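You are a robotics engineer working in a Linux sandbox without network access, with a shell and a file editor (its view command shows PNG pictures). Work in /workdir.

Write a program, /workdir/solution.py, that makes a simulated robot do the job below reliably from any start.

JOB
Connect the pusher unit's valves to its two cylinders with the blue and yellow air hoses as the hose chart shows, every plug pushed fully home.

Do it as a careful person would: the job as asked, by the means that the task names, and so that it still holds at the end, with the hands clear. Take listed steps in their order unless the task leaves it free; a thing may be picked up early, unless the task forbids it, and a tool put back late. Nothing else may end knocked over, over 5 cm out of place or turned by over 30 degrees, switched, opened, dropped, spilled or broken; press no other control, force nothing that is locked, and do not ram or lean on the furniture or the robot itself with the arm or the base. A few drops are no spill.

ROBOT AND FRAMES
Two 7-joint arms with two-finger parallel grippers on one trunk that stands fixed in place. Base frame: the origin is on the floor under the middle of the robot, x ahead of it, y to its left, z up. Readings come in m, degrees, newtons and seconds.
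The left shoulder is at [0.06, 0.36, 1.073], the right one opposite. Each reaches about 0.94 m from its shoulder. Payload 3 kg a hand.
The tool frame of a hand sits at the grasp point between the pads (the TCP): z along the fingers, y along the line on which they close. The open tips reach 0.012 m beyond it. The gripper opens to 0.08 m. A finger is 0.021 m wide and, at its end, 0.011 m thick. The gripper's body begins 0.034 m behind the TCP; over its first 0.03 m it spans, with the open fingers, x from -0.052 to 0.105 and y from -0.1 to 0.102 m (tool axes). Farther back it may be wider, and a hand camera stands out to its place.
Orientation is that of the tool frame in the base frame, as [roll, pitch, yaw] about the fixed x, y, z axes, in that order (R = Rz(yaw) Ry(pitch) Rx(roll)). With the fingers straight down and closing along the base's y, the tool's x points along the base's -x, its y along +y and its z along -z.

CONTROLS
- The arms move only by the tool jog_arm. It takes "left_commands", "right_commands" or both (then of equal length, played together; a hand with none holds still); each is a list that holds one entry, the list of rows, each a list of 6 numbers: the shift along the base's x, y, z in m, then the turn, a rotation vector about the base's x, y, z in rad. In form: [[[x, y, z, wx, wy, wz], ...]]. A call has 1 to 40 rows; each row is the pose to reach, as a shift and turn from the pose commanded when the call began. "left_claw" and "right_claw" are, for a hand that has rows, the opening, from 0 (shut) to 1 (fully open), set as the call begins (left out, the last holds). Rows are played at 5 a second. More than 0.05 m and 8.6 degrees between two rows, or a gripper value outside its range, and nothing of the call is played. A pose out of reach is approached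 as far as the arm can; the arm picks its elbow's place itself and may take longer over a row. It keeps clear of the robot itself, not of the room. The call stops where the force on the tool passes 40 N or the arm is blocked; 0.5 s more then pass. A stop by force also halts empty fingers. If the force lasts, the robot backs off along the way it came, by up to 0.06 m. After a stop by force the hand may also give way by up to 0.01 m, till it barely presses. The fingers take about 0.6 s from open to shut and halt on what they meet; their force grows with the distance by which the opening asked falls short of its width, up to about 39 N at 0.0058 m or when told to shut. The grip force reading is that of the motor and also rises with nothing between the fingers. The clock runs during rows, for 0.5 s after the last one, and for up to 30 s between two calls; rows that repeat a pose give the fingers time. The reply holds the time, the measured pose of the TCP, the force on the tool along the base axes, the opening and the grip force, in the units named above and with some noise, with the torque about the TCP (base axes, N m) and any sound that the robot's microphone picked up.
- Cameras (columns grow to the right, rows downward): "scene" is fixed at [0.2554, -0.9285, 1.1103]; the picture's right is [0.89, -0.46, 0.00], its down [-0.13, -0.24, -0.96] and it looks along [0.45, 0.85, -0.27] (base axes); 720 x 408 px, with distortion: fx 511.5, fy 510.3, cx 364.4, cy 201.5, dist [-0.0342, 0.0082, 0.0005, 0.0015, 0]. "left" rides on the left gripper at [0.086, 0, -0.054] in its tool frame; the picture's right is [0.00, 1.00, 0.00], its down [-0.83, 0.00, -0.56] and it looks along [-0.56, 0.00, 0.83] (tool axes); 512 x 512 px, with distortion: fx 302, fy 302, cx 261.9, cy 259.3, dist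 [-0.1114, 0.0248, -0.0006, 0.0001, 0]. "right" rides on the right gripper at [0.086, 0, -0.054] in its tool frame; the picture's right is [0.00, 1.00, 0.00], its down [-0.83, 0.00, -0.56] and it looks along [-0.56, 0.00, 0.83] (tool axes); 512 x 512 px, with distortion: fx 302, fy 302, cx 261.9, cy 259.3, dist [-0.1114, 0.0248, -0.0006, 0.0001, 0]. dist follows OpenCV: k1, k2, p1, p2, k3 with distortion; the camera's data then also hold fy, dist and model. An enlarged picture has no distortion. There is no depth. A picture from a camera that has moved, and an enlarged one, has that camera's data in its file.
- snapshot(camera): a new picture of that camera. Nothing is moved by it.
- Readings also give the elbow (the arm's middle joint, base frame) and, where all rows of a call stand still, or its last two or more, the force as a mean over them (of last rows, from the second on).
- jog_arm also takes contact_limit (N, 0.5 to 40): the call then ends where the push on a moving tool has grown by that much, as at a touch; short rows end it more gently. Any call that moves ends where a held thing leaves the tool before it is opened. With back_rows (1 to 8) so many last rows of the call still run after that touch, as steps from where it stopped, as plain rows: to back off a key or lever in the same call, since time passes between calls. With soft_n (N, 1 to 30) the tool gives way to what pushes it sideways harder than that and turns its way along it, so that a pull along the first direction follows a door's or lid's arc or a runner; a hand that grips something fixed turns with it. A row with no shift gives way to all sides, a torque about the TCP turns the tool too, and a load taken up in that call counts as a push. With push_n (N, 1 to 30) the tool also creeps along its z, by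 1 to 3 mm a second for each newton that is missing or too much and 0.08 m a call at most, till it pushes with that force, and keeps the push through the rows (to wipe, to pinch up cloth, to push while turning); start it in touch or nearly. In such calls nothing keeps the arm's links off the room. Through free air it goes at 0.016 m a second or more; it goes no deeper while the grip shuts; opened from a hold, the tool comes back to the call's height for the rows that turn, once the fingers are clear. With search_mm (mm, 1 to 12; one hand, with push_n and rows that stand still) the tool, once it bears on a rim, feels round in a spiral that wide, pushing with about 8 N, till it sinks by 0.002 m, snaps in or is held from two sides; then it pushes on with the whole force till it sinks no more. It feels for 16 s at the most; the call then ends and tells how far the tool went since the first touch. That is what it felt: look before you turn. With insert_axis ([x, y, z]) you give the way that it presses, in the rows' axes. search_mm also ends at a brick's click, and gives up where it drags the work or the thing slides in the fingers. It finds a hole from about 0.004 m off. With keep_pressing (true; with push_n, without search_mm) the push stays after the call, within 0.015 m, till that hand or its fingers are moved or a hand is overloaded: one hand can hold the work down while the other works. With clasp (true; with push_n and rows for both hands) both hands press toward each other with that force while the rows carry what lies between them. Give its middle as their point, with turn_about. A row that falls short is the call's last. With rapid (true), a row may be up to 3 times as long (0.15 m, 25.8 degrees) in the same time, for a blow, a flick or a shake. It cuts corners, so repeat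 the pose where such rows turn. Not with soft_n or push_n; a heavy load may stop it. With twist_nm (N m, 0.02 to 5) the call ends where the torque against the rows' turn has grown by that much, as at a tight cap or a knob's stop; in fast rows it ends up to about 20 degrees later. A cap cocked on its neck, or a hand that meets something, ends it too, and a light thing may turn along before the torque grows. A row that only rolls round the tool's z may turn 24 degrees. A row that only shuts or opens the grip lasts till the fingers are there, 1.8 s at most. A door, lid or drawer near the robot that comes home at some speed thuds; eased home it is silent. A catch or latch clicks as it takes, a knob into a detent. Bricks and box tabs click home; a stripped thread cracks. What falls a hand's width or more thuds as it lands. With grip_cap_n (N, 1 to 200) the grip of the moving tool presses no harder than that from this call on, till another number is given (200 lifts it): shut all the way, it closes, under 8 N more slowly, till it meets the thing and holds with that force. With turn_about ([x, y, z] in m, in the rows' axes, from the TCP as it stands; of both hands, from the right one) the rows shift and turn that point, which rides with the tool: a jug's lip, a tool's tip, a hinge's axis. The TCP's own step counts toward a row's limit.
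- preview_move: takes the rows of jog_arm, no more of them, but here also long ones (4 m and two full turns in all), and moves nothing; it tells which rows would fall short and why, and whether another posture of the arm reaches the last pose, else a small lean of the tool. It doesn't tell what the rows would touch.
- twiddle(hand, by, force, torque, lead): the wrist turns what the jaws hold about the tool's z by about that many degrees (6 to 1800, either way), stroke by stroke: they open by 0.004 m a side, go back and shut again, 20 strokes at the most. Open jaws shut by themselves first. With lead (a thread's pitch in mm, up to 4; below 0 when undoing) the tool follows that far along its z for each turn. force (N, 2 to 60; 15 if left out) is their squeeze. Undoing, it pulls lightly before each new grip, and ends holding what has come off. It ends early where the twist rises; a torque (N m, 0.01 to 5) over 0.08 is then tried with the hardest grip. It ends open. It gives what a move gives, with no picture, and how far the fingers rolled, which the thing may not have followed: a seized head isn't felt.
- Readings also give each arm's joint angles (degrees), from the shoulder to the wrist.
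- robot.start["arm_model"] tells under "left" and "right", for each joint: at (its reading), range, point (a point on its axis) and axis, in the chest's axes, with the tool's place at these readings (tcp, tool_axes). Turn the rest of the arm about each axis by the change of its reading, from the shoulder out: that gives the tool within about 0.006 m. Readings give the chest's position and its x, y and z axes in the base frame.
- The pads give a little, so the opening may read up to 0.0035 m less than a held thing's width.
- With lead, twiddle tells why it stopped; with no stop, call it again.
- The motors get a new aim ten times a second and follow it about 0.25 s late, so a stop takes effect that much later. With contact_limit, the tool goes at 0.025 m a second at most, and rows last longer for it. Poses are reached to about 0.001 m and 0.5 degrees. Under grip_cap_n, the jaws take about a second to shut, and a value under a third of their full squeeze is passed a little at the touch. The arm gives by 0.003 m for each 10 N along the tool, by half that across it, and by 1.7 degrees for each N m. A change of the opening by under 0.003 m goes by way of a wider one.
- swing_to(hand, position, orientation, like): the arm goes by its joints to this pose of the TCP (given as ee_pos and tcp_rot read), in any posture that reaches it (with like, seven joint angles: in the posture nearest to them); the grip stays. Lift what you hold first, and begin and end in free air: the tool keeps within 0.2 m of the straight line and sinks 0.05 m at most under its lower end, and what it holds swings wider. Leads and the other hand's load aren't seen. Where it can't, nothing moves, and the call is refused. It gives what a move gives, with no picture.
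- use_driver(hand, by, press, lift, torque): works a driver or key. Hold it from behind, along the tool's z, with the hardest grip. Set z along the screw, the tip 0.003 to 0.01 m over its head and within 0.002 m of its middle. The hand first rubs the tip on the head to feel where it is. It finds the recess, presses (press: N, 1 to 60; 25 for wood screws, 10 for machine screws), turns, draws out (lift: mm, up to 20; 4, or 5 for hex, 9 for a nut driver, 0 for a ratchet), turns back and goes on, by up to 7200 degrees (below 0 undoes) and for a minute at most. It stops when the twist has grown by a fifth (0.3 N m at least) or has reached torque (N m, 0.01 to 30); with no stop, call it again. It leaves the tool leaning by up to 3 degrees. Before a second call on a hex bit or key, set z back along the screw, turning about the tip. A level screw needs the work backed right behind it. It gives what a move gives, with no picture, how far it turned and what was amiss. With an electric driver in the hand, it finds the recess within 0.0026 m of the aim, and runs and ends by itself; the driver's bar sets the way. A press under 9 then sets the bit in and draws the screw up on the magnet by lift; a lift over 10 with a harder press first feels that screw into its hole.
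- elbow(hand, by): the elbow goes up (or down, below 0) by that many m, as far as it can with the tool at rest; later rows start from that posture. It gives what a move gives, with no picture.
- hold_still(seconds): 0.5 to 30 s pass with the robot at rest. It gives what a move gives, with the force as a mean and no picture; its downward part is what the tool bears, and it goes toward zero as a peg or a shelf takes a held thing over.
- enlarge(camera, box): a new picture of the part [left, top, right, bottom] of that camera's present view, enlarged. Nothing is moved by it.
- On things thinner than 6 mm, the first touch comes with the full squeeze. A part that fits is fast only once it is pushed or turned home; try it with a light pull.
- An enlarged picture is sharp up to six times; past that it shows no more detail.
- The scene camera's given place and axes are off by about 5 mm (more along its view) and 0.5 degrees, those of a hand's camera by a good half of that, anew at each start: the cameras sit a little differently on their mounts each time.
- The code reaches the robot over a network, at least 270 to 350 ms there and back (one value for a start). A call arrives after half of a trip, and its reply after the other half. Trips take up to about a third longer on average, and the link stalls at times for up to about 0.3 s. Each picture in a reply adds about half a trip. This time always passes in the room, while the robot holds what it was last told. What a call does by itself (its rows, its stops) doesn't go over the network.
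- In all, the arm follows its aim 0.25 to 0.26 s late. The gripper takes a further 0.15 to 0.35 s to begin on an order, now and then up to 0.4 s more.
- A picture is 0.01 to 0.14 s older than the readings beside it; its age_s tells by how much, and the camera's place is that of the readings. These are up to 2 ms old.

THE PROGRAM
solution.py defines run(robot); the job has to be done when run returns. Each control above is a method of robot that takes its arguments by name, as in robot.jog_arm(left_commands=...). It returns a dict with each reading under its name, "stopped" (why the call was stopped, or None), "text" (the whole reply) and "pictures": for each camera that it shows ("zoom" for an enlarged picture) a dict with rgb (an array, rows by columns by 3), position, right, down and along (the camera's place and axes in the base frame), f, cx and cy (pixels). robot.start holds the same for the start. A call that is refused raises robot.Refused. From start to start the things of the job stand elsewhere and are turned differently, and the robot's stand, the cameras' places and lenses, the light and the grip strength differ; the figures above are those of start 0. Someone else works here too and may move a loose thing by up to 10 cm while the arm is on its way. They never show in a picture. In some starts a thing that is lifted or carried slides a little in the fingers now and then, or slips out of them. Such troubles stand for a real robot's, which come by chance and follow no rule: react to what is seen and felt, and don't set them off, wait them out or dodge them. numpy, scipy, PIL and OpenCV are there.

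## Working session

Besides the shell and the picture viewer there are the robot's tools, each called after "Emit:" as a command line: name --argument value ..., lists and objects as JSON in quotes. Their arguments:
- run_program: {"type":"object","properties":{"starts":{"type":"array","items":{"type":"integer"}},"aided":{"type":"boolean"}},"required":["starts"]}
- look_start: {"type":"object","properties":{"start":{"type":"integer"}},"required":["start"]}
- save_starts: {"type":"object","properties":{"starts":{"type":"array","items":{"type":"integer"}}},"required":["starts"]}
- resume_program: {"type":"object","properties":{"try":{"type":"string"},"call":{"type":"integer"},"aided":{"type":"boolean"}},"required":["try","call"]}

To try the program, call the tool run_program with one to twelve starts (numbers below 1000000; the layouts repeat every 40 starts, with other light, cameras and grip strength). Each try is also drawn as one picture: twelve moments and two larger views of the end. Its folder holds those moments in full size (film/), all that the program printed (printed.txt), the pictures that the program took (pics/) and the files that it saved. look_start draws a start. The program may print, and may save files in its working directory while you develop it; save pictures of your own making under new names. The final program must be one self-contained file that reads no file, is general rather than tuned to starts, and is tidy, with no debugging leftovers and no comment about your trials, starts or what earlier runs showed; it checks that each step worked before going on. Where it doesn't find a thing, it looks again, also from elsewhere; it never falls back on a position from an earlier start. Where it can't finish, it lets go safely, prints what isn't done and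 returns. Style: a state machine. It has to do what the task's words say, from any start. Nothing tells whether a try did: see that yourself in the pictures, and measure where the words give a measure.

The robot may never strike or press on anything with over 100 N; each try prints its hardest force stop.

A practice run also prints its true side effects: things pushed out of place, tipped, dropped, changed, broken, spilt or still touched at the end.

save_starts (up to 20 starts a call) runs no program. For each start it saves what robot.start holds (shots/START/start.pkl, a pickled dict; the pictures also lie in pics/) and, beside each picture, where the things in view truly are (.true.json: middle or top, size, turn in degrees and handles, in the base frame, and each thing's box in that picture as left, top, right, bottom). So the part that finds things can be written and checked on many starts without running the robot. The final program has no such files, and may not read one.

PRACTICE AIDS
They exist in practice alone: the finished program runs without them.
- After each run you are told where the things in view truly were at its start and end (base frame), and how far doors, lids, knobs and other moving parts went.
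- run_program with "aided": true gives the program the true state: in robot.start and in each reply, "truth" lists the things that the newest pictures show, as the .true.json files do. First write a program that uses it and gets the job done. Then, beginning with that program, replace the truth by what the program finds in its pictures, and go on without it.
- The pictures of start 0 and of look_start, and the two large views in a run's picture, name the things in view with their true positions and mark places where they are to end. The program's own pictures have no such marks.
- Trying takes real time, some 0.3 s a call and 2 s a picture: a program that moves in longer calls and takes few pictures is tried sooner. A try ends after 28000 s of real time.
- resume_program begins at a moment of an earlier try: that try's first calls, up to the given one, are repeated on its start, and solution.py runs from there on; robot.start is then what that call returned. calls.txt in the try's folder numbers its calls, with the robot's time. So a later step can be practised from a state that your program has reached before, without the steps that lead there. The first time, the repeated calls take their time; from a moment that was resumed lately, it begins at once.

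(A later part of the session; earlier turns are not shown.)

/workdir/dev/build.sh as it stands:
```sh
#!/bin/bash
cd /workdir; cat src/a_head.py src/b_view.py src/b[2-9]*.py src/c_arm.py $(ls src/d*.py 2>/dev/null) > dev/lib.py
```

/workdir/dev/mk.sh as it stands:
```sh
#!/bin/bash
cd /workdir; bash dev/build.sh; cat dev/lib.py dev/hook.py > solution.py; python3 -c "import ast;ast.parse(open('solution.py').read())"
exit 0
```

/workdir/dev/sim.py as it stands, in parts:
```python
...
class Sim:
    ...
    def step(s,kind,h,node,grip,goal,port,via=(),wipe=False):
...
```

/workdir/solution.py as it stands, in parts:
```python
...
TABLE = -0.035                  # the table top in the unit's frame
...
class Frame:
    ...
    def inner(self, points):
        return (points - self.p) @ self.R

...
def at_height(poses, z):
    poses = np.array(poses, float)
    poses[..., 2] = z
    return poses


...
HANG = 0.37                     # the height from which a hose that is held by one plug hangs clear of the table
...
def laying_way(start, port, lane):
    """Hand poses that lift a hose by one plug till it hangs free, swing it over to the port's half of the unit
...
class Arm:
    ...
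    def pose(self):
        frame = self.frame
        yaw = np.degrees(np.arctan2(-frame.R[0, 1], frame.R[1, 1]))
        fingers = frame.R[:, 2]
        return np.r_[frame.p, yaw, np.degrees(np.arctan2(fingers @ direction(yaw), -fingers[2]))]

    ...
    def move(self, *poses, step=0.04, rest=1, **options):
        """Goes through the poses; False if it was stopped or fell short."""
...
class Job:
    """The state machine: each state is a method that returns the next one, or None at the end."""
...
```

Emit:
run_program --starts '[40,41,42,43,45,46,47,49,50,51,52,53]'

```text
start 40: the program ran to its end; ended at 1136 s after 333 calls; force stops 0; side effects: none; picture: runs/030_start40/film.png
truly, at the start (base frame, m): blue air hose middle [0.653, -0.301, 0.743]; blue hose plug middle [0.646, -0.109, 0.747], turned 3.0 degrees; blue hose plug middle [0.656, -0.493, 0.747], turned -179.0 degrees; yellow air hose middle [0.625, -0.196, 0.743]; yellow hose plug middle [0.615, -0.004, 0.747], turned -177.0 degrees; yellow hose plug middle [0.638, -0.387, 0.747], turned 4.0 degrees; blue air hose middle [0.708, -0.075, 0.745]; blue hose plug middle [0.758, 0.111, 0.747], turned 168.0 degrees; blue hose plug middle [0.665, -0.262, 0.747], turned -14.0 degrees; yellow air hose middle [0.701, -0.226, 0.743]; yellow hose plug middle [0.631, -0.048, 0.747], turned -152.0 degrees; yellow hose plug middle [0.749, -0.411, 0.747], turned 12.0 degrees; guide pillar middle [0.7, 0.225, 0.784], turned 0.0 degrees; guide pillar middle [0.75, 0.225, 0.784], turned 0.0 degrees; cavity insert middle [0.62, 0.315, 0.752], turned 6.0 degrees
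truly, at the end (base frame, m): blue air hose middle [0.688, -0.102, 0.757]; blue hose plug middle [0.787, -0.065, 0.776], turned -89.0 degrees; blue hose plug middle [0.787, -0.126, 0.776], turned -89.0 degrees; yellow air hose middle [0.692, -0.307, 0.763]; yellow hose plug middle [0.787, -0.385, 0.776], turned -90.0 degrees; yellow hose plug middle [0.787, -0.234, 0.776], turned -90.0 degrees; blue air hose middle [0.688, -0.246, 0.758]; blue hose plug middle [0.787, -0.295, 0.776], turned 91.0 degrees; blue hose plug middle [0.787, -0.198, 0.776], turned 90.0 degrees; yellow air hose middle [0.695, -0.07, 0.762]; yellow hose plug middle [0.787, -0.162, 0.776], turned -89.0 degrees; yellow hose plug middle [0.787, 0.025, 0.776], turned 94.0 degrees; guide pillar middle [0.7, 0.225, 0.784], turned 0.0 degrees; guide pillar middle [0.75, 0.225, 0.784], turned 0.0 degrees; guide pillar middle [0.8, 0.225, 0.784], turned 0.0 degrees; cavity insert middle [0.62, 0.315, 0.752], turned 6.0 degrees
Plugged in, but not confirmed: the hose from 1A to pusher 1 OUT.
Done: 1B to pusher 1 BACK.
Done: 2A to pusher 2 OUT.
Done: 2B to pusher 2 BACK.
 p 1A 1OUT[descend>set_] p 1OUT 2A 2OUT p 2B 2BACK 1B? 1BACK? | real 2124

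start 41: the program ran to its end; ended at 999 s after 306 calls; force stops 0; side effects: none; picture: runs/030_start41/film.png
truly, at the start (base frame, m): blue air hose middle [0.571, -0.194, 0.743]; blue hose plug middle [0.571, -0.002, 0.747], turned -180.0 degrees; blue hose plug middle [0.573, -0.386, 0.747], turned 0.0 degrees; yellow air hose middle [0.741, -0.094, 0.743]; yellow hose plug middle [0.745, 0.098, 0.747], turned 179.0 degrees; yellow hose plug middle [0.733, -0.285, 0.747], turned -4.0 degrees; blue air hose middle [0.664, -0.282, 0.743]; blue hose plug middle [0.666, -0.09, 0.747], turned 180.0 degrees; blue hose plug middle [0.664, -0.474, 0.747], turned 0.0 degrees; yellow air hose middle [0.734, -0.166, 0.745]; yellow hose plug middle [0.775, 0.021, 0.747], turned 166.0 degrees; yellow hose plug middle [0.717, -0.356, 0.747], turned -1.0 degrees; guide pillar middle [0.7, 0.225, 0.784], turned 0.0 degrees; guide pillar middle [0.75, 0.225, 0.784], turned 0.0 degrees; bronze filter middle [0.705, -0.62, 0.757], turned 0.0 degrees; guide pillar middle [0.8, 0.225, 0.784], turned 0.0 degrees
truly, at the end (base frame, m): blue air hose middle [0.687, -0.097, 0.756]; blue hose plug middle [0.787, -0.126, 0.776], turned 85.0 degrees; blue hose plug middle [0.787, -0.065, 0.775], turned 93.0 degrees; yellow air hose middle [0.696, -0.07, 0.758]; yellow hose plug middle [0.787, -0.162, 0.776], turned -90.0 degrees; yellow hose plug middle [0.787, 0.025, 0.776], turned -92.0 degrees; blue air hose middle [0.689, -0.247, 0.757]; blue hose plug middle [0.787, -0.295, 0.776], turned -87.0 degrees; blue hose plug middle [0.787, -0.198, 0.776], turned -90.0 degrees; yellow air hose middle [0.691, -0.307, 0.76]; yellow hose plug middle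 [0.787, -0.234, 0.776], turned 88.0 degrees; yellow hose plug middle [0.787, -0.385, 0.776], turned 95.0 degrees; guide pillar middle [0.7, 0.225, 0.784], turned 0.0 degrees; guide pillar middle [0.75, 0.225, 0.784], turned 0.0 degrees; guide pillar middle [0.8, 0.225, 0.784], turned 0.0 degrees; thick guide pillar middle [0.85, 0.225, 0.784], turned 0.0 degrees
Plugged in, but not confirmed: the hose from 1A to pusher 1 OUT.
Done: 1B to pusher 1 BACK.
Done: 2A to pusher 2 OUT.
Done: 2B to pusher 2 BACK.
 rake 1B 2A 2OUT 1A P 1BACK 2B 2BACK rake 1OUT? | real 1893

start 42: the program ran to its end; ended at 1682 s after 515 calls; force stops 0; side effects: none; picture: runs/030_start42/film.png
truly, at the start (base frame, m): blue air hose middle [0.713, -0.225, 0.743]; blue hose plug middle [0.692, -0.034, 0.747], turned -174.0 degrees; blue hose plug middle [0.736, -0.416, 0.747], turned 7.0 degrees; yellow air hose middle [0.621, -0.143, 0.743]; yellow hose plug middle [0.632, 0.049, 0.747], turned 177.0 degrees; yellow hose plug middle [0.611, -0.335, 0.747], turned -3.0 degrees; blue air hose middle [0.674, -0.043, 0.743]; blue hose plug middle [0.694, 0.148, 0.747], turned 174.0 degrees; blue hose plug middle [0.657, -0.234, 0.747], turned -6.0 degrees; yellow air hose middle [0.758, -0.244, 0.743]; yellow hose plug middle [0.743, -0.052, 0.747], turned -175.0 degrees; yellow hose plug middle [0.774, -0.435, 0.747], turned 5.0 degrees; guide pillar middle [0.7, 0.275, 0.784], turned 0.0 degrees; guide pillar middle [0.75, 0.275, 0.784], turned 0.0 degrees; cavity insert middle [0.62, 0.365, 0.752], turned 6.0 degrees; bronze filter middle [0.705, -0.57, 0.757], turned 0.0 degrees
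truly, at the end (base frame, m): blue air hose middle [0.706, -0.092, 0.759]; blue hose plug middle [0.787, -0.015, 0.776], turned -89.0 degrees; blue hose plug middle [0.787, -0.076, 0.776], turned -90.0 degrees; yellow air hose middle [0.692, -0.259, 0.757]; yellow hose plug middle [0.787, -0.184, 0.776], turned -90.0 degrees; yellow hose plug middle [0.787, -0.335, 0.776], turned -91.0 degrees; blue air hose middle [0.714, -0.16, 0.762]; blue hose plug middle [0.787, -0.245, 0.776], turned -95.0 degrees; blue hose plug middle [0.787, -0.148, 0.776], turned 90.0 degrees; yellow air hose middle [0.695, -0.02, 0.763]; yellow hose plug middle [0.787, -0.112, 0.776], turned -88.0 degrees; yellow hose plug middle [0.787, 0.075, 0.776], turned -89.0 degrees; bronze filter middle [0.705, -0.57, 0.757], turned 0.0 degrees; bronze filter middle [0.755, -0.57, 0.757], turned 0.0 degrees; bronze filter middle [0.805, -0.57, 0.757], turned 0.0 degrees; pick head body middle [0.625, -0.73, 0.769], turned -84.0 degrees
Done: 1A to pusher 1 OUT.
Done: 1B to pusher 1 BACK.
Plugged in, but not confirmed: the hose from 2A to pusher 2 OUT.
Done: 2B to pusher 2 BACK.
 rake 2A p? wipe[descend>set_]? rake? wipe? p? 2B[descend>set_]? 2B? 2BACK? T P p 1A 1OUT 1B 1BACK 2OUT? | real 2921

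start 43: the program ran to its end; ended at 996 s after 294 calls; force stops 0; side effects: none; picture: runs/030_start43/film.png
truly, at the start (base frame, m): blue air hose middle [0.598, -0.2, 0.743]; blue hose plug middle [0.584, -0.009, 0.747], turned -175.0 degrees; blue hose plug middle [0.615, -0.392, 0.747], turned 5.0 degrees; yellow air hose middle [0.75, -0.253, 0.743]; yellow hose plug middle [0.743, -0.061, 0.747], turned -177.0 degrees; yellow hose plug middle [0.76, -0.444, 0.747], turned 3.0 degrees; blue air hose middle [0.669, -0.196, 0.743]; blue hose plug middle [0.677, -0.004, 0.747], turned 178.0 degrees; blue hose plug middle [0.663, -0.388, 0.747], turned -2.0 degrees; yellow air hose middle [0.69, -0.103, 0.743]; yellow hose plug middle [0.684, 0.089, 0.747], turned -178.0 degrees; yellow hose plug middle [0.698, -0.294, 0.747], turned 2.0 degrees; bronze filter middle [0.705, -0.57, 0.757], turned 0.0 degrees; bronze filter middle [0.755, -0.57, 0.757], turned 0.0 degrees; bronze filter middle [0.805, -0.57, 0.757], turned 0.0 degrees
truly, at the end (base frame, m): blue air hose middle [0.689, -0.196, 0.758]; blue hose plug middle [0.787, -0.148, 0.776], turned 90.0 degrees; blue hose plug middle [0.787, -0.245, 0.776], turned 90.0 degrees; yellow air hose middle [0.695, -0.021, 0.761]; yellow hose plug middle [0.787, 0.075, 0.775], turned -85.0 degrees; yellow hose plug middle [0.787, -0.112, 0.776], turned -96.0 degrees; blue air hose middle [0.687, -0.048, 0.756]; blue hose plug middle [0.787, -0.076, 0.776], turned 88.0 degrees; blue hose plug middle [0.787, -0.015, 0.776], turned 92.0 degrees; yellow air hose middle [0.692, -0.257, 0.757]; yellow hose plug middle [0.787, -0.184, 0.776], turned 88.0 degrees; yellow hose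 plug middle [0.787, -0.335, 0.776], turned -92.0 degrees; bronze filter middle [0.705, -0.57, 0.757], turned 0.0 degrees; bronze filter middle [0.755, -0.57, 0.757], turned 0.0 degrees; bronze filter middle [0.805, -0.57, 0.757], turned 0.0 degrees; pick head body middle [0.625, -0.73, 0.769], turned -84.0 degrees
Done: 1A to pusher 1 OUT.
Done: 1B to pusher 1 BACK.
Done: 2A to pusher 2 OUT.
Done: 2B to pusher 2 BACK.
 2B 2BACK 2A rake p 2OUT 1A 1OUT 1B? 1BACK | real 1850

start 45: the program ran to its end; ended at 3587 s after 1142 calls; force stops 0; side effects: air hose3 a on the floor; air hose3 b on the floor; picture: runs/030_start45/film.png
truly, at the start (base frame, m): blue air hose middle [0.691, -0.295, 0.743]; blue hose plug middle [0.758, -0.115, 0.747], turned 161.0 degrees; blue hose plug middle [0.63, -0.476, 0.747], turned -16.0 degrees; yellow air hose middle [0.69, -0.094, 0.745]; yellow hose plug middle [0.623, 0.085, 0.747], turned -162.0 degrees; yellow hose plug middle [0.778, -0.264, 0.747], turned 27.0 degrees; blue air hose middle [0.709, -0.264, 0.745]; blue hose plug middle [0.661, -0.079, 0.747], turned -162.0 degrees; blue hose plug middle [0.74, -0.453, 0.747], turned 5.0 degrees; yellow air hose middle [0.647, -0.193, 0.746]; yellow hose plug middle [0.721, -0.016, 0.747], turned -22.0 degrees; yellow hose plug middle [0.562, -0.365, 0.747], turned 155.0 degrees
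truly, at the end (base frame, m): blue air hose middle [0.688, -0.243, 0.758]; blue hose plug middle [0.787, -0.295, 0.776], turned 91.0 degrees; blue hose plug middle [0.787, -0.198, 0.776], turned -95.0 degrees; yellow air hose middle [0.693, -0.063, 0.764]; yellow hose plug middle [0.787, 0.025, 0.776], turned -90.0 degrees; yellow hose plug middle [0.786, -0.162, 0.776], turned -91.0 degrees; blue air hose middle [0.687, -0.097, 0.757]; blue hose plug middle [0.787, -0.126, 0.776], turned 88.0 degrees; blue hose plug middle [0.787, -0.065, 0.776], turned 91.0 degrees; yellow air hose middle [0.371, 0.004, 0.003]; yellow hose plug middle [0.231, -0.127, 0.007], turned -46.0 degrees; yellow hose plug middle [0.516, 0.13, 0.007], turned 129.0 degrees; guide pillar middle [0.7, 0.225, 0.784], turned 0.0 degrees; guide pillar middle [0.75, 0.225, 0.784], turned 0.0 degrees; guide pillar middle [0.8, 0.225, 0.784], turned 0.0 degrees; cavity insert middle [0.62, 0.315, 0.752], turned 6.0 degrees
Plugged in, but not confirmed: the hose from 1A to pusher 1 OUT.
Done: 1B to pusher 1 BACK.
Done: 2A to pusher 2 OUT.
Not done: the hose from 2B to pusher 2 BACK.
 p? rake? p[grip>set_]? p??? 1A? p? 1OUT? rake? p? p? p?? p? p? p? rake? 1B? rake? P? rake? P? P? P? rake? 2A? 2OUT? P? p? rake?? P? P? rake? P? p? rake? P? rake? P? 1BACK??? | real 6162

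start 46: the program ran to its end; ended at 922 s after 266 calls; force stops 0; side effects: none; picture: runs/030_start46/film.png
truly, at the start (base frame, m): blue air hose middle [0.62, -0.26, 0.743]; blue hose plug middle [0.613, -0.069, 0.747], turned -177.0 degrees; blue hose plug middle [0.63, -0.452, 0.747], turned 3.0 degrees; yellow air hose middle [0.683, -0.267, 0.743]; yellow hose plug middle [0.69, -0.076, 0.747], turned 178.0 degrees; yellow hose plug middle [0.677, -0.459, 0.747], turned -2.0 degrees; blue air hose middle [0.715, -0.079, 0.745]; blue hose plug middle [0.689, 0.111, 0.747], turned -173.0 degrees; blue hose plug middle [0.756, -0.266, 0.747], turned 12.0 degrees; yellow air hose middle [0.725, -0.162, 0.743]; yellow hose plug middle [0.744, 0.029, 0.747], turned 178.0 degrees; yellow hose plug middle [0.703, -0.352, 0.747], turned -5.0 degrees; guide pillar middle [0.7, 0.225, 0.784], turned 0.0 degrees; guide pillar middle [0.75, 0.225, 0.784], turned 0.0 degrees; guide pillar middle [0.8, 0.225, 0.784], turned 0.0 degrees; cavity insert middle [0.62, 0.315, 0.752], turned 6.0 degrees
truly, at the end (base frame, m): blue air hose middle [0.688, -0.247, 0.757]; blue hose plug middle [0.787, -0.295, 0.776], turned 89.0 degrees; blue hose plug middle [0.787, -0.198, 0.776], turned 101.0 degrees; yellow air hose middle [0.695, -0.068, 0.762]; yellow hose plug middle [0.787, 0.025, 0.776], turned -89.0 degrees; yellow hose plug middle [0.787, -0.162, 0.776], turned 91.0 degrees; blue air hose middle [0.688, -0.096, 0.757]; blue hose plug middle [0.787, -0.126, 0.776], turned -90.0 degrees; blue hose plug middle [0.787, -0.065, 0.776], turned -89.0 degrees; yellow air hose middle [0.691, -0.306, 0.76]; yellow hose plug middle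 [0.787, -0.234, 0.776], turned 93.0 degrees; yellow hose plug middle [0.787, -0.385, 0.775], turned -98.0 degrees; guide pillar middle [0.7, 0.225, 0.784], turned 0.0 degrees; guide pillar middle [0.75, 0.225, 0.784], turned 0.0 degrees; guide pillar middle [0.8, 0.225, 0.784], turned 0.0 degrees; thick guide pillar middle [0.85, 0.225, 0.784], turned 0.0 degrees
Done: 1A to pusher 1 OUT.
Done: 1B to pusher 1 BACK.
Done: 2A to pusher 2 OUT.
Done: 2B to pusher 2 BACK.
 rake 1A 1OUT 2A 2OUT 1B 1BACK 2B 2BACK | real 1751

start 47: the program ran to its end; ended at 1021 s after 311 calls; force stops 0; side effects: none; picture: runs/030_start47/film.png
truly, at the start (base frame, m): blue air hose middle [0.573, -0.072, 0.743]; blue hose plug middle [0.568, 0.12, 0.747], turned -178.0 degrees; blue hose plug middle [0.579, -0.264, 0.747], turned 2.0 degrees; yellow air hose middle [0.631, -0.117, 0.743]; yellow hose plug middle [0.623, 0.075, 0.747], turned -177.0 degrees; yellow hose plug middle [0.641, -0.309, 0.747], turned 3.0 degrees; blue air hose middle [0.66, -0.184, 0.743]; blue hose plug middle [0.657, 0.007, 0.747], turned -179.0 degrees; blue hose plug middle [0.665, -0.376, 0.747], turned 1.0 degrees; yellow air hose middle [0.753, -0.103, 0.743]; yellow hose plug middle [0.746, 0.089, 0.747], turned -177.0 degrees; yellow hose plug middle [0.763, -0.295, 0.747], turned 3.0 degrees; guide pillar middle [0.7, 0.275, 0.784], turned 0.0 degrees; guide pillar middle [0.75, 0.275, 0.784], turned 0.0 degrees; guide pillar middle [0.8, 0.275, 0.784], turned 0.0 degrees; thick guide pillar middle [0.85, 0.275, 0.784], turned 0.0 degrees
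truly, at the end (base frame, m): blue air hose middle [0.688, -0.043, 0.756]; blue hose plug middle [0.787, -0.076, 0.776], turned 88.0 degrees; blue hose plug middle [0.787, -0.015, 0.776], turned 93.0 degrees; yellow air hose middle [0.695, -0.02, 0.761]; yellow hose plug middle [0.787, -0.112, 0.776], turned 88.0 degrees; yellow hose plug middle [0.787, 0.075, 0.776], turned 93.0 degrees; blue air hose middle [0.688, -0.194, 0.757]; blue hose plug middle [0.787, -0.245, 0.775], turned 88.0 degrees; blue hose plug middle [0.787, -0.148, 0.776], turned 88.0 degrees; yellow air hose middle [0.691, -0.258, 0.758]; yellow hose plug middle [0.787, -0.184, 0.776], turned -89.0 degrees; yellow hose plug middle [0.787, -0.335, 0.776], turned -91.0 degrees; bronze filter middle [0.705, -0.57, 0.757], turned 0.0 degrees; bronze filter middle [0.755, -0.57, 0.757], turned 0.0 degrees; bronze filter middle [0.805, -0.57, 0.757], turned 0.0 degrees; pick head body middle [0.625, -0.73, 0.769], turned -84.0 degrees
Done: 1A to pusher 1 OUT.
Done: 1B to pusher 1 BACK.
Done: 2A to pusher 2 OUT.
Done: 2B to pusher 2 BACK.
 rake 2B 1A 2BACK p P 1OUT 2A 2OUT 1B 1BACK | real 1912

start 49: the program ran to its end; ended at 1011 s after 311 calls; force stops 0; side effects: none; picture: runs/030_start49/film.png
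truly, at the start (base frame, m): blue air hose middle [0.653, -0.26, 0.745]; blue hose plug middle [0.59, -0.079, 0.747], turned 20.0 degrees; blue hose plug middle [0.704, -0.445, 0.747], turned -166.0 degrees; yellow air hose middle [0.645, -0.06, 0.745]; yellow hose plug middle [0.683, 0.128, 0.747], turned 169.0 degrees; yellow hose plug middle [0.59, -0.244, 0.747], turned -42.0 degrees; blue air hose middle [0.645, -0.194, 0.743]; blue hose plug middle [0.706, -0.012, 0.747], turned 163.0 degrees; blue hose plug middle [0.572, -0.371, 0.747], turned -27.0 degrees; yellow air hose middle [0.761, -0.138, 0.743]; yellow hose plug middle [0.761, 0.054, 0.747], turned -180.0 degrees; yellow hose plug middle [0.764, -0.33, 0.747], turned 1.0 degrees; guide pillar middle [0.7, 0.225, 0.784], turned 0.0 degrees; cavity insert middle [0.62, 0.315, 0.752], turned 6.0 degrees; guide pillar middle [0.75, 0.225, 0.784], turned 0.0 degrees; guide pillar middle [0.8, 0.225, 0.784], turned 0.0 degrees
truly, at the end (base frame, m): blue air hose middle [0.687, -0.099, 0.757]; blue hose plug middle [0.787, -0.126, 0.776], turned 86.0 degrees; blue hose plug middle [0.787, -0.065, 0.775], turned 93.0 degrees; yellow air hose middle [0.691, -0.309, 0.759]; yellow hose plug middle [0.787, -0.234, 0.776], turned -90.0 degrees; yellow hose plug middle [0.787, -0.385, 0.776], turned -90.0 degrees; blue air hose middle [0.689, -0.243, 0.758]; blue hose plug middle [0.787, -0.295, 0.776], turned 90.0 degrees; blue hose plug middle [0.787, -0.198, 0.776], turned -89.0 degrees; yellow air hose middle [0.697, -0.07, 0.757]; yellow hose plug middle [0.787, -0.162, 0.776], turned -89.0 degrees; yellow hose plug middle [0.787, 0.025, 0.776], turned -92.0 degrees; bronze filter middle [0.705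, -0.62, 0.757], turned 0.0 degrees; bronze filter middle [0.755, -0.62, 0.757], turned 0.0 degrees; bronze filter middle [0.805, -0.62, 0.757], turned 0.0 degrees
Done: 1A to pusher 1 OUT.
Done: 1B to pusher 1 BACK.
Done: 2A to pusher 2 OUT.
Done: 2B to pusher 2 BACK.
 rake rake 2B 2BACK p 1B 1BACK 2A 2OUT 1A 1OUT | real 1786

start 50: the program ran to its end; ended at 1002 s after 296 calls; force stops 0; side effects: none; picture: runs/030_start50/film.png
truly, at the start (base frame, m): blue air hose middle [0.59, -0.268, 0.743]; blue hose plug middle [0.597, -0.076, 0.747], turned 178.0 degrees; blue hose plug middle [0.584, -0.46, 0.747], turned -2.0 degrees; yellow air hose middle [0.728, -0.271, 0.743]; yellow hose plug middle [0.736, -0.079, 0.747], turned -180.0 degrees; yellow hose plug middle [0.713, -0.462, 0.747], turned -5.0 degrees; blue air hose middle [0.649, -0.117, 0.743]; blue hose plug middle [0.622, 0.073, 0.747], turned -171.0 degrees; blue hose plug middle [0.679, -0.306, 0.747], turned 9.0 degrees; yellow air hose middle [0.761, -0.177, 0.743]; yellow hose plug middle [0.75, 0.015, 0.747], turned -174.0 degrees; yellow hose plug middle [0.771, -0.369, 0.747], turned 3.0 degrees; guide pillar middle [0.7, 0.225, 0.784], turned 0.0 degrees; guide pillar middle [0.75, 0.225, 0.784], turned 0.0 degrees; guide pillar middle [0.8, 0.225, 0.784], turned 0.0 degrees; thick guide pillar middle [0.85, 0.225, 0.784], turned 0.0 degrees
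truly, at the end (base frame, m): blue air hose middle [0.689, -0.092, 0.757]; blue hose plug middle [0.787, -0.065, 0.776], turned -86.0 degrees; blue hose plug middle [0.787, -0.126, 0.776], turned 88.0 degrees; yellow air hose middle [0.694, -0.068, 0.762]; yellow hose plug middle [0.787, -0.162, 0.776], turned 89.0 degrees; yellow hose plug middle [0.787, 0.025, 0.776], turned 91.0 degrees; blue air hose middle [0.688, -0.246, 0.758]; blue hose plug middle [0.787, -0.198, 0.776], turned -90.0 degrees; blue hose plug middle [0.787, -0.295, 0.776], turned -90.0 degrees; yellow air hose middle [0.691, -0.307, 0.761]; yellow hose plug middle [0.787, -0.385, 0.776], turned 87.0 degrees; yellow hose plug middle [0.787, -0.234, 0.776], turned -91.0 degrees; guide pillar middle [0.7, 0.225, 0.784], turned 0.0 degrees; guide pillar middle [0.75, 0.225, 0.784], turned 0.0 degrees; guide pillar middle [0.8, 0.225, 0.784], turned 0.0 degrees; thick guide pillar middle [0.85, 0.225, 0.784], turned 0.0 degrees
Done: 1A to pusher 1 OUT.
Done: 1B to pusher 1 BACK.
Done: 2A to pusher 2 OUT.
Done: 2B to pusher 2 BACK.
 wipe 1A 1OUT 2A 2OUT p 1B 1BACK 2B 2BACK | real 1809

start 51: the program ran to its end; ended at 1105 s after 340 calls; force stops 0; side effects: none; picture: runs/030_start51/film.png
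truly, at the start (base frame, m): blue air hose middle [0.727, -0.103, 0.743]; blue hose plug middle [0.704, 0.086, 0.747], turned 12.0 degrees; blue hose plug middle [0.715, -0.293, 0.747], turned 171.0 degrees; yellow air hose middle [0.624, -0.269, 0.745]; yellow hose plug middle [0.572, -0.087, 0.747], turned -152.0 degrees; yellow hose plug middle [0.628, -0.458, 0.747], turned -7.0 degrees; blue air hose middle [0.631, -0.188, 0.743]; blue hose plug middle [0.662, 0.001, 0.747], turned 170.0 degrees; blue hose plug middle [0.616, -0.379, 0.747], turned 0.0 degrees; yellow air hose middle [0.748, -0.22, 0.745]; yellow hose plug middle [0.673, -0.047, 0.747], turned -143.0 degrees; yellow hose plug middle [0.779, -0.408, 0.747], turned 1.0 degrees; guide pillar middle [0.7, 0.225, 0.784], turned 0.0 degrees; guide pillar middle [0.75, 0.225, 0.784], turned 0.0 degrees; cavity insert middle [0.62, 0.315, 0.752], turned 6.0 degrees; guide pillar middle [0.8, 0.225, 0.784], turned 0.0 degrees
truly, at the end (base frame, m): blue air hose middle [0.688, -0.249, 0.757]; blue hose plug middle [0.787, -0.295, 0.775], turned -81.0 degrees; blue hose plug middle [0.787, -0.198, 0.776], turned -91.0 degrees; yellow air hose middle [0.696, -0.07, 0.757]; yellow hose plug middle [0.787, 0.025, 0.776], turned -89.0 degrees; yellow hose plug middle [0.787, -0.162, 0.776], turned -91.0 degrees; blue air hose middle [0.687, -0.099, 0.758]; blue hose plug middle [0.787, -0.065, 0.776], turned -89.0 degrees; blue hose plug middle [0.787, -0.126, 0.776], turned -94.0 degrees; yellow air hose middle [0.692, -0.309, 0.757]; yellow hose plug middle [0.787, -0.234, 0.776], turned -90.0 degrees; yellow hose plug middle [0.787, -0.385, 0.776], turned -92.0 degrees; bronze filter middle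 [0.705, -0.62, 0.757], turned 0.0 degrees; bronze filter middle [0.755, -0.62, 0.757], turned 0.0 degrees; bronze filter middle [0.805, -0.62, 0.757], turned 0.0 degrees; pick head body middle [0.625, -0.78, 0.769], turned -84.0 degrees
Done: 1A to pusher 1 OUT.
Done: 1B to pusher 1 BACK.
Done: 2A to pusher 2 OUT.
Done: 2B to pusher 2 BACK.
 rake 1B 1BACK p 2B 2BACK p 2A p 2OUT 1A? 1OUT | real 1985

start 52: the program ran to its end; ended at 1183 s after 373 calls; force stops 0; side effects: none; picture: runs/030_start52/film.png
truly, at the start (base frame, m): blue air hose middle [0.622, -0.076, 0.745]; blue hose plug middle [0.655, 0.112, 0.747], turned 175.0 degrees; blue hose plug middle [0.565, -0.259, 0.747], turned -26.0 degrees; yellow air hose middle [0.597, -0.116, 0.743]; yellow hose plug middle [0.568, 0.073, 0.747], turned -175.0 degrees; yellow hose plug middle [0.645, -0.302, 0.747], turned 15.0 degrees; blue air hose middle [0.679, -0.246, 0.743]; blue hose plug middle [0.683, -0.054, 0.747], turned 179.0 degrees; blue hose plug middle [0.676, -0.438, 0.747], turned -1.0 degrees; yellow air hose middle [0.718, -0.056, 0.743]; yellow hose plug middle [0.712, 0.135, 0.747], turned -178.0 degrees; yellow hose plug middle [0.726, -0.248, 0.747], turned 2.0 degrees
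truly, at the end (base frame, m): blue air hose middle [0.734, -0.288, 0.757]; blue hose plug middle [0.787, -0.295, 0.776], turned 91.0 degrees; blue hose plug middle [0.787, -0.198, 0.776], turned 91.0 degrees; yellow air hose middle [0.696, -0.288, 0.757]; yellow hose plug middle [0.787, -0.234, 0.776], turned 88.0 degrees; yellow hose plug middle [0.787, -0.385, 0.776], turned -96.0 degrees; blue air hose middle [0.687, -0.099, 0.757]; blue hose plug middle [0.787, -0.065, 0.775], turned -75.0 degrees; blue hose plug middle [0.787, -0.126, 0.776], turned 93.0 degrees; yellow air hose middle [0.698, -0.07, 0.758]; yellow hose plug middle [0.787, -0.162, 0.776], turned -90.0 degrees; yellow hose plug middle [0.787, 0.025, 0.776], turned -90.0 degrees; guide pillar middle [0.7, 0.225, 0.784], turned 0.0 degrees; guide pillar middle [0.75, 0.225, 0.784], turned 0.0 degrees; guide pillar middle [0.8, 0.225, 0.784], turned 0.0 degrees; thick guide pillar middle [0.85, 0.225, 0.784], turned 0.0 degrees
Done: 1A to pusher 1 OUT.
Done: 1B to pusher 1 BACK.
Plugged in, but not confirmed: the hose from 2A to pusher 2 OUT.
Done: 2B to pusher 2 BACK.
 2A? T 2B 2BACK p rake 1B 1BACK 2OUT? rake? 1A? 1OUT? | real 2161

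start 53: the program ran to its end; ended at 977 s after 292 calls; force stops 0; side effects: none; picture: runs/030_start53/film.png
truly, at the start (base frame, m): blue air hose middle [0.622, -0.293, 0.743]; blue hose plug middle [0.651, -0.103, 0.747], turned 172.0 degrees; blue hose plug middle [0.596, -0.483, 0.747], turned -8.0 degrees; yellow air hose middle [0.6, -0.103, 0.743]; yellow hose plug middle [0.59, 0.088, 0.747], turned -177.0 degrees; yellow hose plug middle [0.611, -0.295, 0.747], turned 3.0 degrees; blue air hose middle [0.685, -0.108, 0.743]; blue hose plug middle [0.71, 0.082, 0.747], turned 172.0 degrees; blue hose plug middle [0.666, -0.299, 0.747], turned -6.0 degrees; yellow air hose middle [0.709, -0.277, 0.743]; yellow hose plug middle [0.722, -0.086, 0.747], turned 171.0 degrees; yellow hose plug middle [0.716, -0.468, 0.747], turned 3.0 degrees; bronze filter middle [0.705, -0.62, 0.757], turned 0.0 degrees; guide pillar middle [0.7, 0.225, 0.784], turned 0.0 degrees; bronze filter middle [0.755, -0.62, 0.757], turned 0.0 degrees; guide pillar middle [0.75, 0.225, 0.784], turned 0.0 degrees
truly, at the end (base frame, m): blue air hose middle [0.689, -0.246, 0.756]; blue hose plug middle [0.787, -0.295, 0.776], turned -87.0 degrees; blue hose plug middle [0.787, -0.198, 0.776], turned -91.0 degrees; yellow air hose middle [0.695, -0.07, 0.76]; yellow hose plug middle [0.787, -0.162, 0.776], turned -87.0 degrees; yellow hose plug middle [0.787, 0.025, 0.776], turned 98.0 degrees; blue air hose middle [0.69, -0.085, 0.756]; blue hose plug middle [0.787, -0.065, 0.776], turned -88.0 degrees; blue hose plug middle [0.787, -0.126, 0.776], turned 93.0 degrees; yellow air hose middle [0.691, -0.306, 0.76]; yellow hose plug middle [0.787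, -0.385, 0.775], turned 77.0 degrees; yellow hose plug middle [0.787, -0.234, 0.776], turned -98.0 degrees; guide pillar middle [0.7, 0.225, 0.784], turned 0.0 degrees; guide pillar middle [0.75, 0.225, 0.784], turned 0.0 degrees; guide pillar middle [0.8, 0.225, 0.784], turned 0.0 degrees; thick guide pillar middle [0.85, 0.225, 0.784], turned 0.0 degrees
Done: 1A to pusher 1 OUT.
Done: 1B to pusher 1 BACK.
Done: 2A to pusher 2 OUT.
Done: 2B to pusher 2 BACK.
 1A 1OUT 2A 2OUT 1B? 1BACK? rake? 2B 2BACK | real 1741
```

```bash
cd /workdir; export OMP_NUM_THREADS=1; cat /tmp/reh_v3.txt; python3 dev/logv.py runs/030_start45 0 11; grep -n "hoses\| step " runs/030_start45/log.txt | head -24 | cut -c1-230
```

```text
125 ok 15 rpL2prwpL2pLL22
126 FELL 3 wpp
153 ok 15 wrpL2pL2rrrLL22
v3 ok 69 of 70 fell 1 steps 50/90/max [10. 12. 15.] mean 10.6 plan cpu/step 1.3 t 4192
27:   hoses [(0, (None, None), 8, False, True), (0, (None, None), 8, False, True), (1, (None, None), 4, False, True), (1, (None, None), 3, False, True)] cpu 24.5
29:   step shift 0 (None, None) 2 [-0.131, 0.091, -0.018, -71.39, 0.0] [-0.199, 0.185, -0.018, -68.942, 0.0] None 0.99 cpu 7.2
57:   hoses [(0, (None, None), 8, False, True), (0, (None, None), 5, False, True), (1, (None, None), 4, False, True), (1, (None, None), 39, False, False)] cpu 21.3
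67:   hoses [(0, (None, None), 4, False, True), (0, (None, None), 7, False, True), (1, (None, None), 5, False, True), (1, (None, None), 38, False, False)] cpu 19.5
69:   step rake 1 (None, None) 4 [-0.083, 0.057, -0.02, 29.354, 20.0] [-0.182, 0.002, -0.02, 29.354, 20.0] None 1.81 cpu 5.8
94:   hoses [(0, (None, None), 7, False, True), (0, (None, None), 5, False, True), (1, (None, None), 4, False, True), (1, (None, None), 33, False, False)] cpu 19.6
104:   hoses [(0, (None, None), 5, False, True), (0, (None, None), 7, False, True), (1, (None, None), 4, False, True), (1, (None, None), 43, False, False)] cpu 22.2
106:   step shift 1 (None, None) 2 [-0.193, 0.026, -0.015, -62.46, 20.0] [-0.118, -0.052, -0.015, -75.385, 20.0] None 1.01 cpu 4.1
131:   hoses [(0, (None, None), 5, False, True), (0, (None, None), 7, False, True), (1, (None, None), 5, False, True), (1, (None, None), 33, False, False)] cpu 21.2
141:   hoses [(0, (None, None), 7, False, True), (0, (None, None), 6, False, True), (1, (None, None), 3, False, True), (1, (None, None), 33, False, False)] cpu 18.9
143:   step shift 0 (None, None) 32 [-0.227, 0.169, -0.018, -85.487, 0.0] [-0.16, 0.235, -0.018, -86.684, 0.0] None 0.79 cpu 5.9
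170:   hoses [(0, (None, None), 8, False, True), (0, (None, None), 4, False, True), (1, (None, None), 7, False, True), (1, (None, None), 38, False, False)] cpu 18.4
180:   hoses [(0, (None, None), 7, False, True), (0, (None, None), 5, False, True), (1, (None, None), 6, False, True)] cpu 16.4
190:   hoses [(0, (None, None), 8, False, True), (0, (None, None), 5, False, True), (1, (None, None), 5, False, True)] cpu 16.8
200:   hoses [(0, (None, None), 7, False, True), (0, (None, None), 6, False, True), (1, (None, None), 6, False, True), (1, (None, None), 38, False, False)] cpu 18.7
202:   step connect 0 (None, None) 32 [-0.159, 0.235, -0.02, 94.077, 20.0] [-0.159, 0.235, -0.02, 94.077, 20.0] 1A -0.57 cpu 0.1
251:   hoses [(0, ('1A', None), 6, False, True), (0, (None, None), 7, False, True), (1, (None, None), 4, False, True), (1, (None, None), 34, False, False)] cpu 14.0
261:   hoses [(0, ('1A', None), 5, False, True), (0, (None, None), 7, False, True), (1, (None, None), 4, False, True), (1, (None, None), 34, False, False)] cpu 12.1
263:   step shift 1 (None, None) 2 [-0.115, -0.038, -0.018, -64.968, 0.0] [-0.101, -0.346, -0.018, -79.198, 0.0] None 6.79 cpu 3.4
290:   hoses [(0, ('1A', None), 5, False, True), (0, (None, None), 8, False, True), (1, (None, None), 26, False, False), (1, (None, None), 5, True, True)] cpu 12.5
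300:   hoses [(0, ('1A', None), 8, False, True), (0, (None, None), 8, False, True), (1, (None, None), 4, False, True), (1, (None, None), 35, False, False)] cpu 10.8
302:   step connect 0 ('1A', None) 32 [-0.155, 0.337, -0.02, 84.39, 20.0] [-0.155, 0.337, -0.02, 84.39, 20.0] pusher 1 OUT -0.16 cpu 0.0
341:   hoses [(0, ('pusher 1 OUT', '1A'), 11, False, True), (0, (None, None), 8, False, True), (1, (None, None), 28, False, False), (1, (None, None), 7, True, True)] cpu 15.0
351:   hoses [(0, ('1A', 'pusher 1 OUT'), 10, False, True), (0, (None, None), 8, False, True), (1, (None, None), 5, False, True), (1, (None, None), 36, False, False)] cpu 19.9
```

View /workdir/dev/m.png

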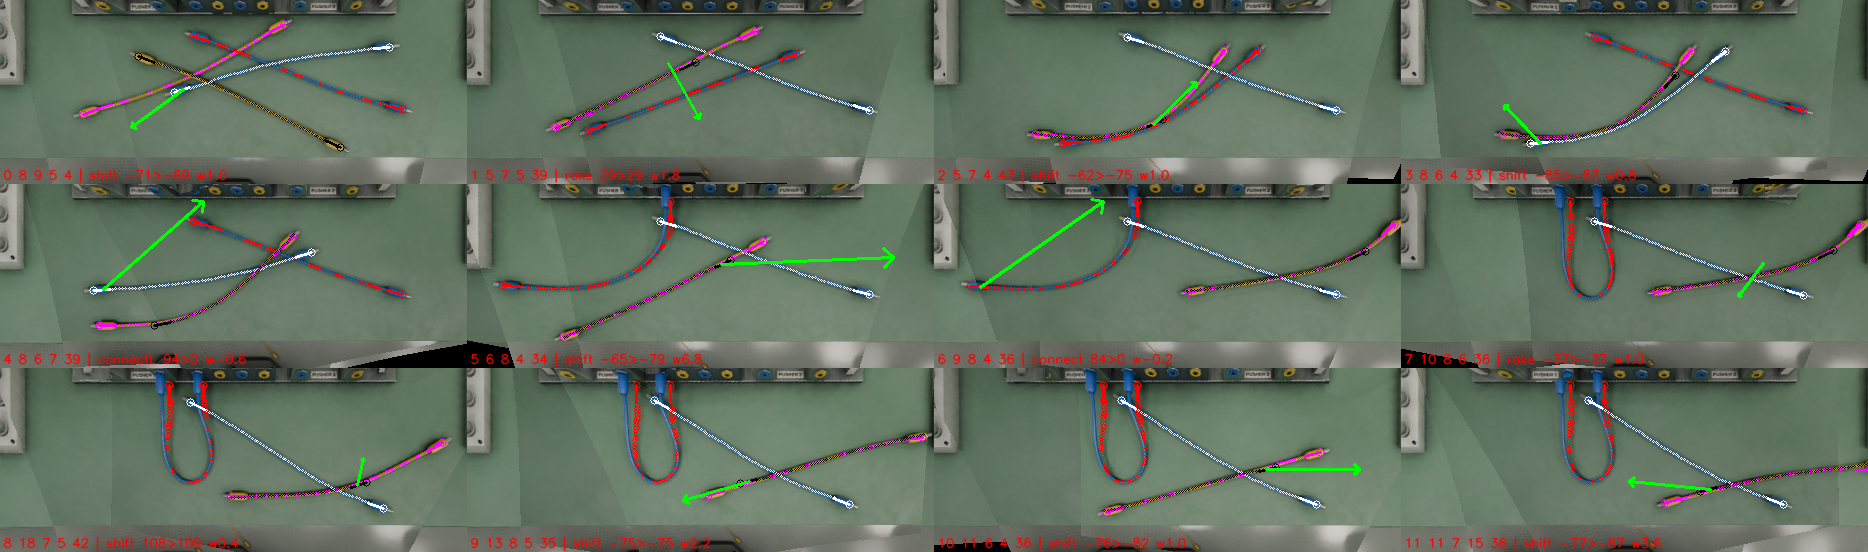

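```bash
cd /workdir && export OMP_NUM_THREADS=1; python3 dev/reh.py v3 show 126; cp dev/m.png dev/m1.png; python3 dev/logv.py runs/030_start52 0 3; cp dev/m.png dev/m2.png; python3 dev/logv.py runs/030_start42 0 11; python3 - <<'E'
import cv2,numpy as np
I=[cv2.imread(f'/workdir/dev/{n}.png') for n in ('m1','m2','m')]; w=max(i.shape[1] for i in I)
cv2.imwrite('/workdir/dev/m.png',np.vstack([np.pad(i,((0,0),(0,w-i.shape[1]),(0,0))) for i in I]))
E
python3 dev/tails.py runs/030_* | awk '{ if ($8>0.015||$8<-0.015||NF<12) print }' | cut -c1-150
```

```text
030_start40 1A lane -0.16 x -0.195 dx -0.035 dy 0.274 z 0.004 head 96 (model 78) pitch ['5.0', [-0.14, -0.3, -89.78]]
030_start41 1B lane -0.17 x -0.188 dx -0.018 dy 0.268 z 0.005 head 93 (model 82) pitch ['2.5', [-0.15, 0.28, 79.83]]
030_start42 1B lane -0.14 x -0.161 dx -0.021 dy 0.280 z 0.005 head 86 (model 72) pitch ['3.6', [-0.2, 0.15, 101.42]]
030_start47 1A lane -0.16 x -0.228 dx -0.068 dy 0.257 z 0.007 head 104 (model 78) pitch ['-1.5', [-0.23, 0.24, 91.73]]
030_start49 2A lane -0.19 x -0.206 dx -0.016 dy 0.267 z 0.006 head 98 (model 91) pitch ['0.0', [-0.21, -0.17, -104.45]]
030_start51 1B lane -0.19 x -0.163 dx 0.027 dy 0.284 z 0.004 head 86 (model 91) pitch ['0.0', [-0.17, -0.27, -91.46]]
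030_start52 2B lane -0.13 x -0.166 dx -0.036 dy 0.282 z 0.005 head 91 (model 68) pitch ['-1.5', [-0.23, 0.24, 94.98]]
46 mean [-1.6500e-01 -2.0000e-03  2.7700e-01  8.6494e+01] std [0.016 0.014 0.007 5.821]
```

View /workdir/dev/m.png

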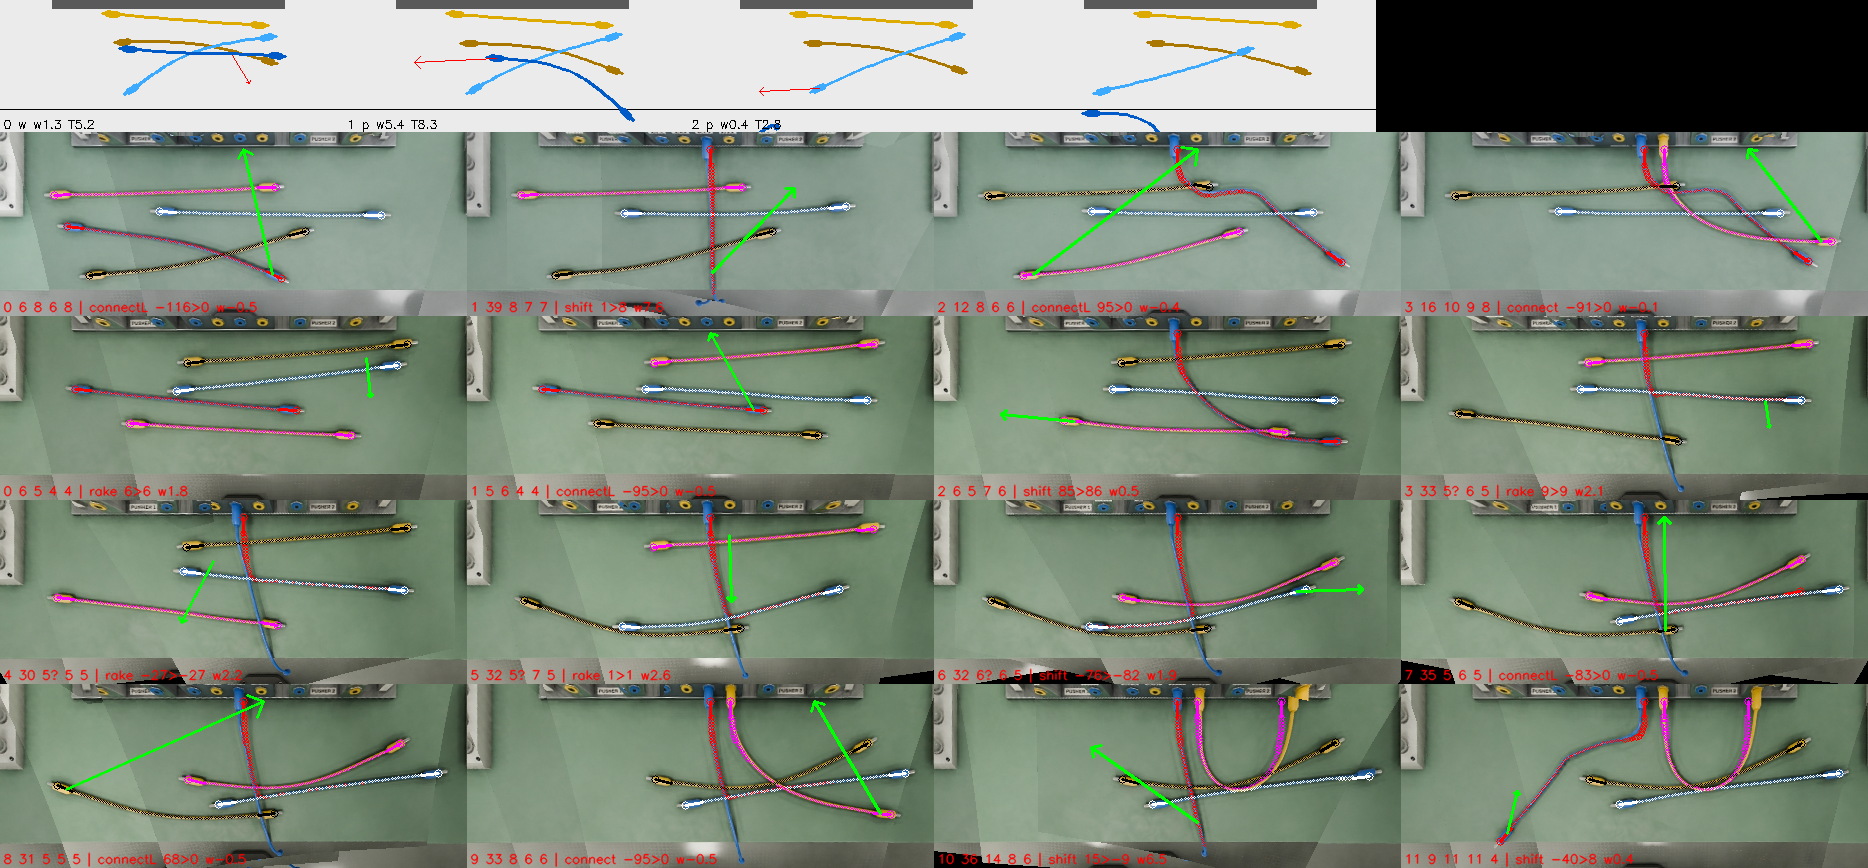

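```bash
cd /workdir && cat > dev/probe6.py <<'E'
def _tail(self,n=7):
    P=[]; arm=self.arm
    for k in range(n):
        r=self.robot.snapshot(camera='scene'); c=[np.array(t['centre']) for t in r['truth']['things'] if t['name']==('blue','yellow')[self.step.hose.colour]+' hose plug'] if isinstance(r['truth'],dict) else [np.array(t['centre']) for t in r['truth'] if t['name']==('blue','yellow')[self.step.hose.colour]+' hose plug']
        c=[arm.work.inner(q) for q in c]; c=[q for q in c if q[2]>TABLE+0.012 and q[2]<arm.pose[2]-0.1]
        if c: P.append(c[0]-[*arm.pose[:2],TABLE])
    P=np.array(P)*1000
    return '%.0f: %s ±%s'%(arm.pose[2]*1000,P.mean(0).round().astype(int).tolist(),(1.41*P.std(0)).round().astype(int).tolist()) if len(P) else '-'
def _lay(self):
    arm=self.arm; port='2A'
    for k in range(4):
        W=laying_way(arm.pose,port,-0.16); out=[]
        arm.move(*W[2:4], step=0.012, rest=0); out.append(_tail(self))
        for z in (0.35,0.33,0.31,0.30,0.29,0.28):
            if k%2: self.robot.hold_still(seconds=5); arm.move(at_height(W[4],z),step=0.004,rest=0)
            else: arm.move(at_height(W[4],z),step=0.0006,rest=0)
            out.append(_tail(self))
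        print(k,' | '.join(out))
        arm.move(*W[5:],step=0.02,rest=0)
        arm.move([-0.17,0.09,HANG,88,20],step=0.015,rest=0,contact_limit=8)
        if arm.width<0.0108: break
    self.way=laying_way(arm.pose,port,-0.16); self.steps=100; self.attempts=9
    return _l0(self)
_l0=Job.lay_out; _lay.__name__='lay_out'; Job.lay_out=_lay
E
bash dev/mk.sh; cat dev/probe6.py >> solution.py
```

```text
(no output)
```

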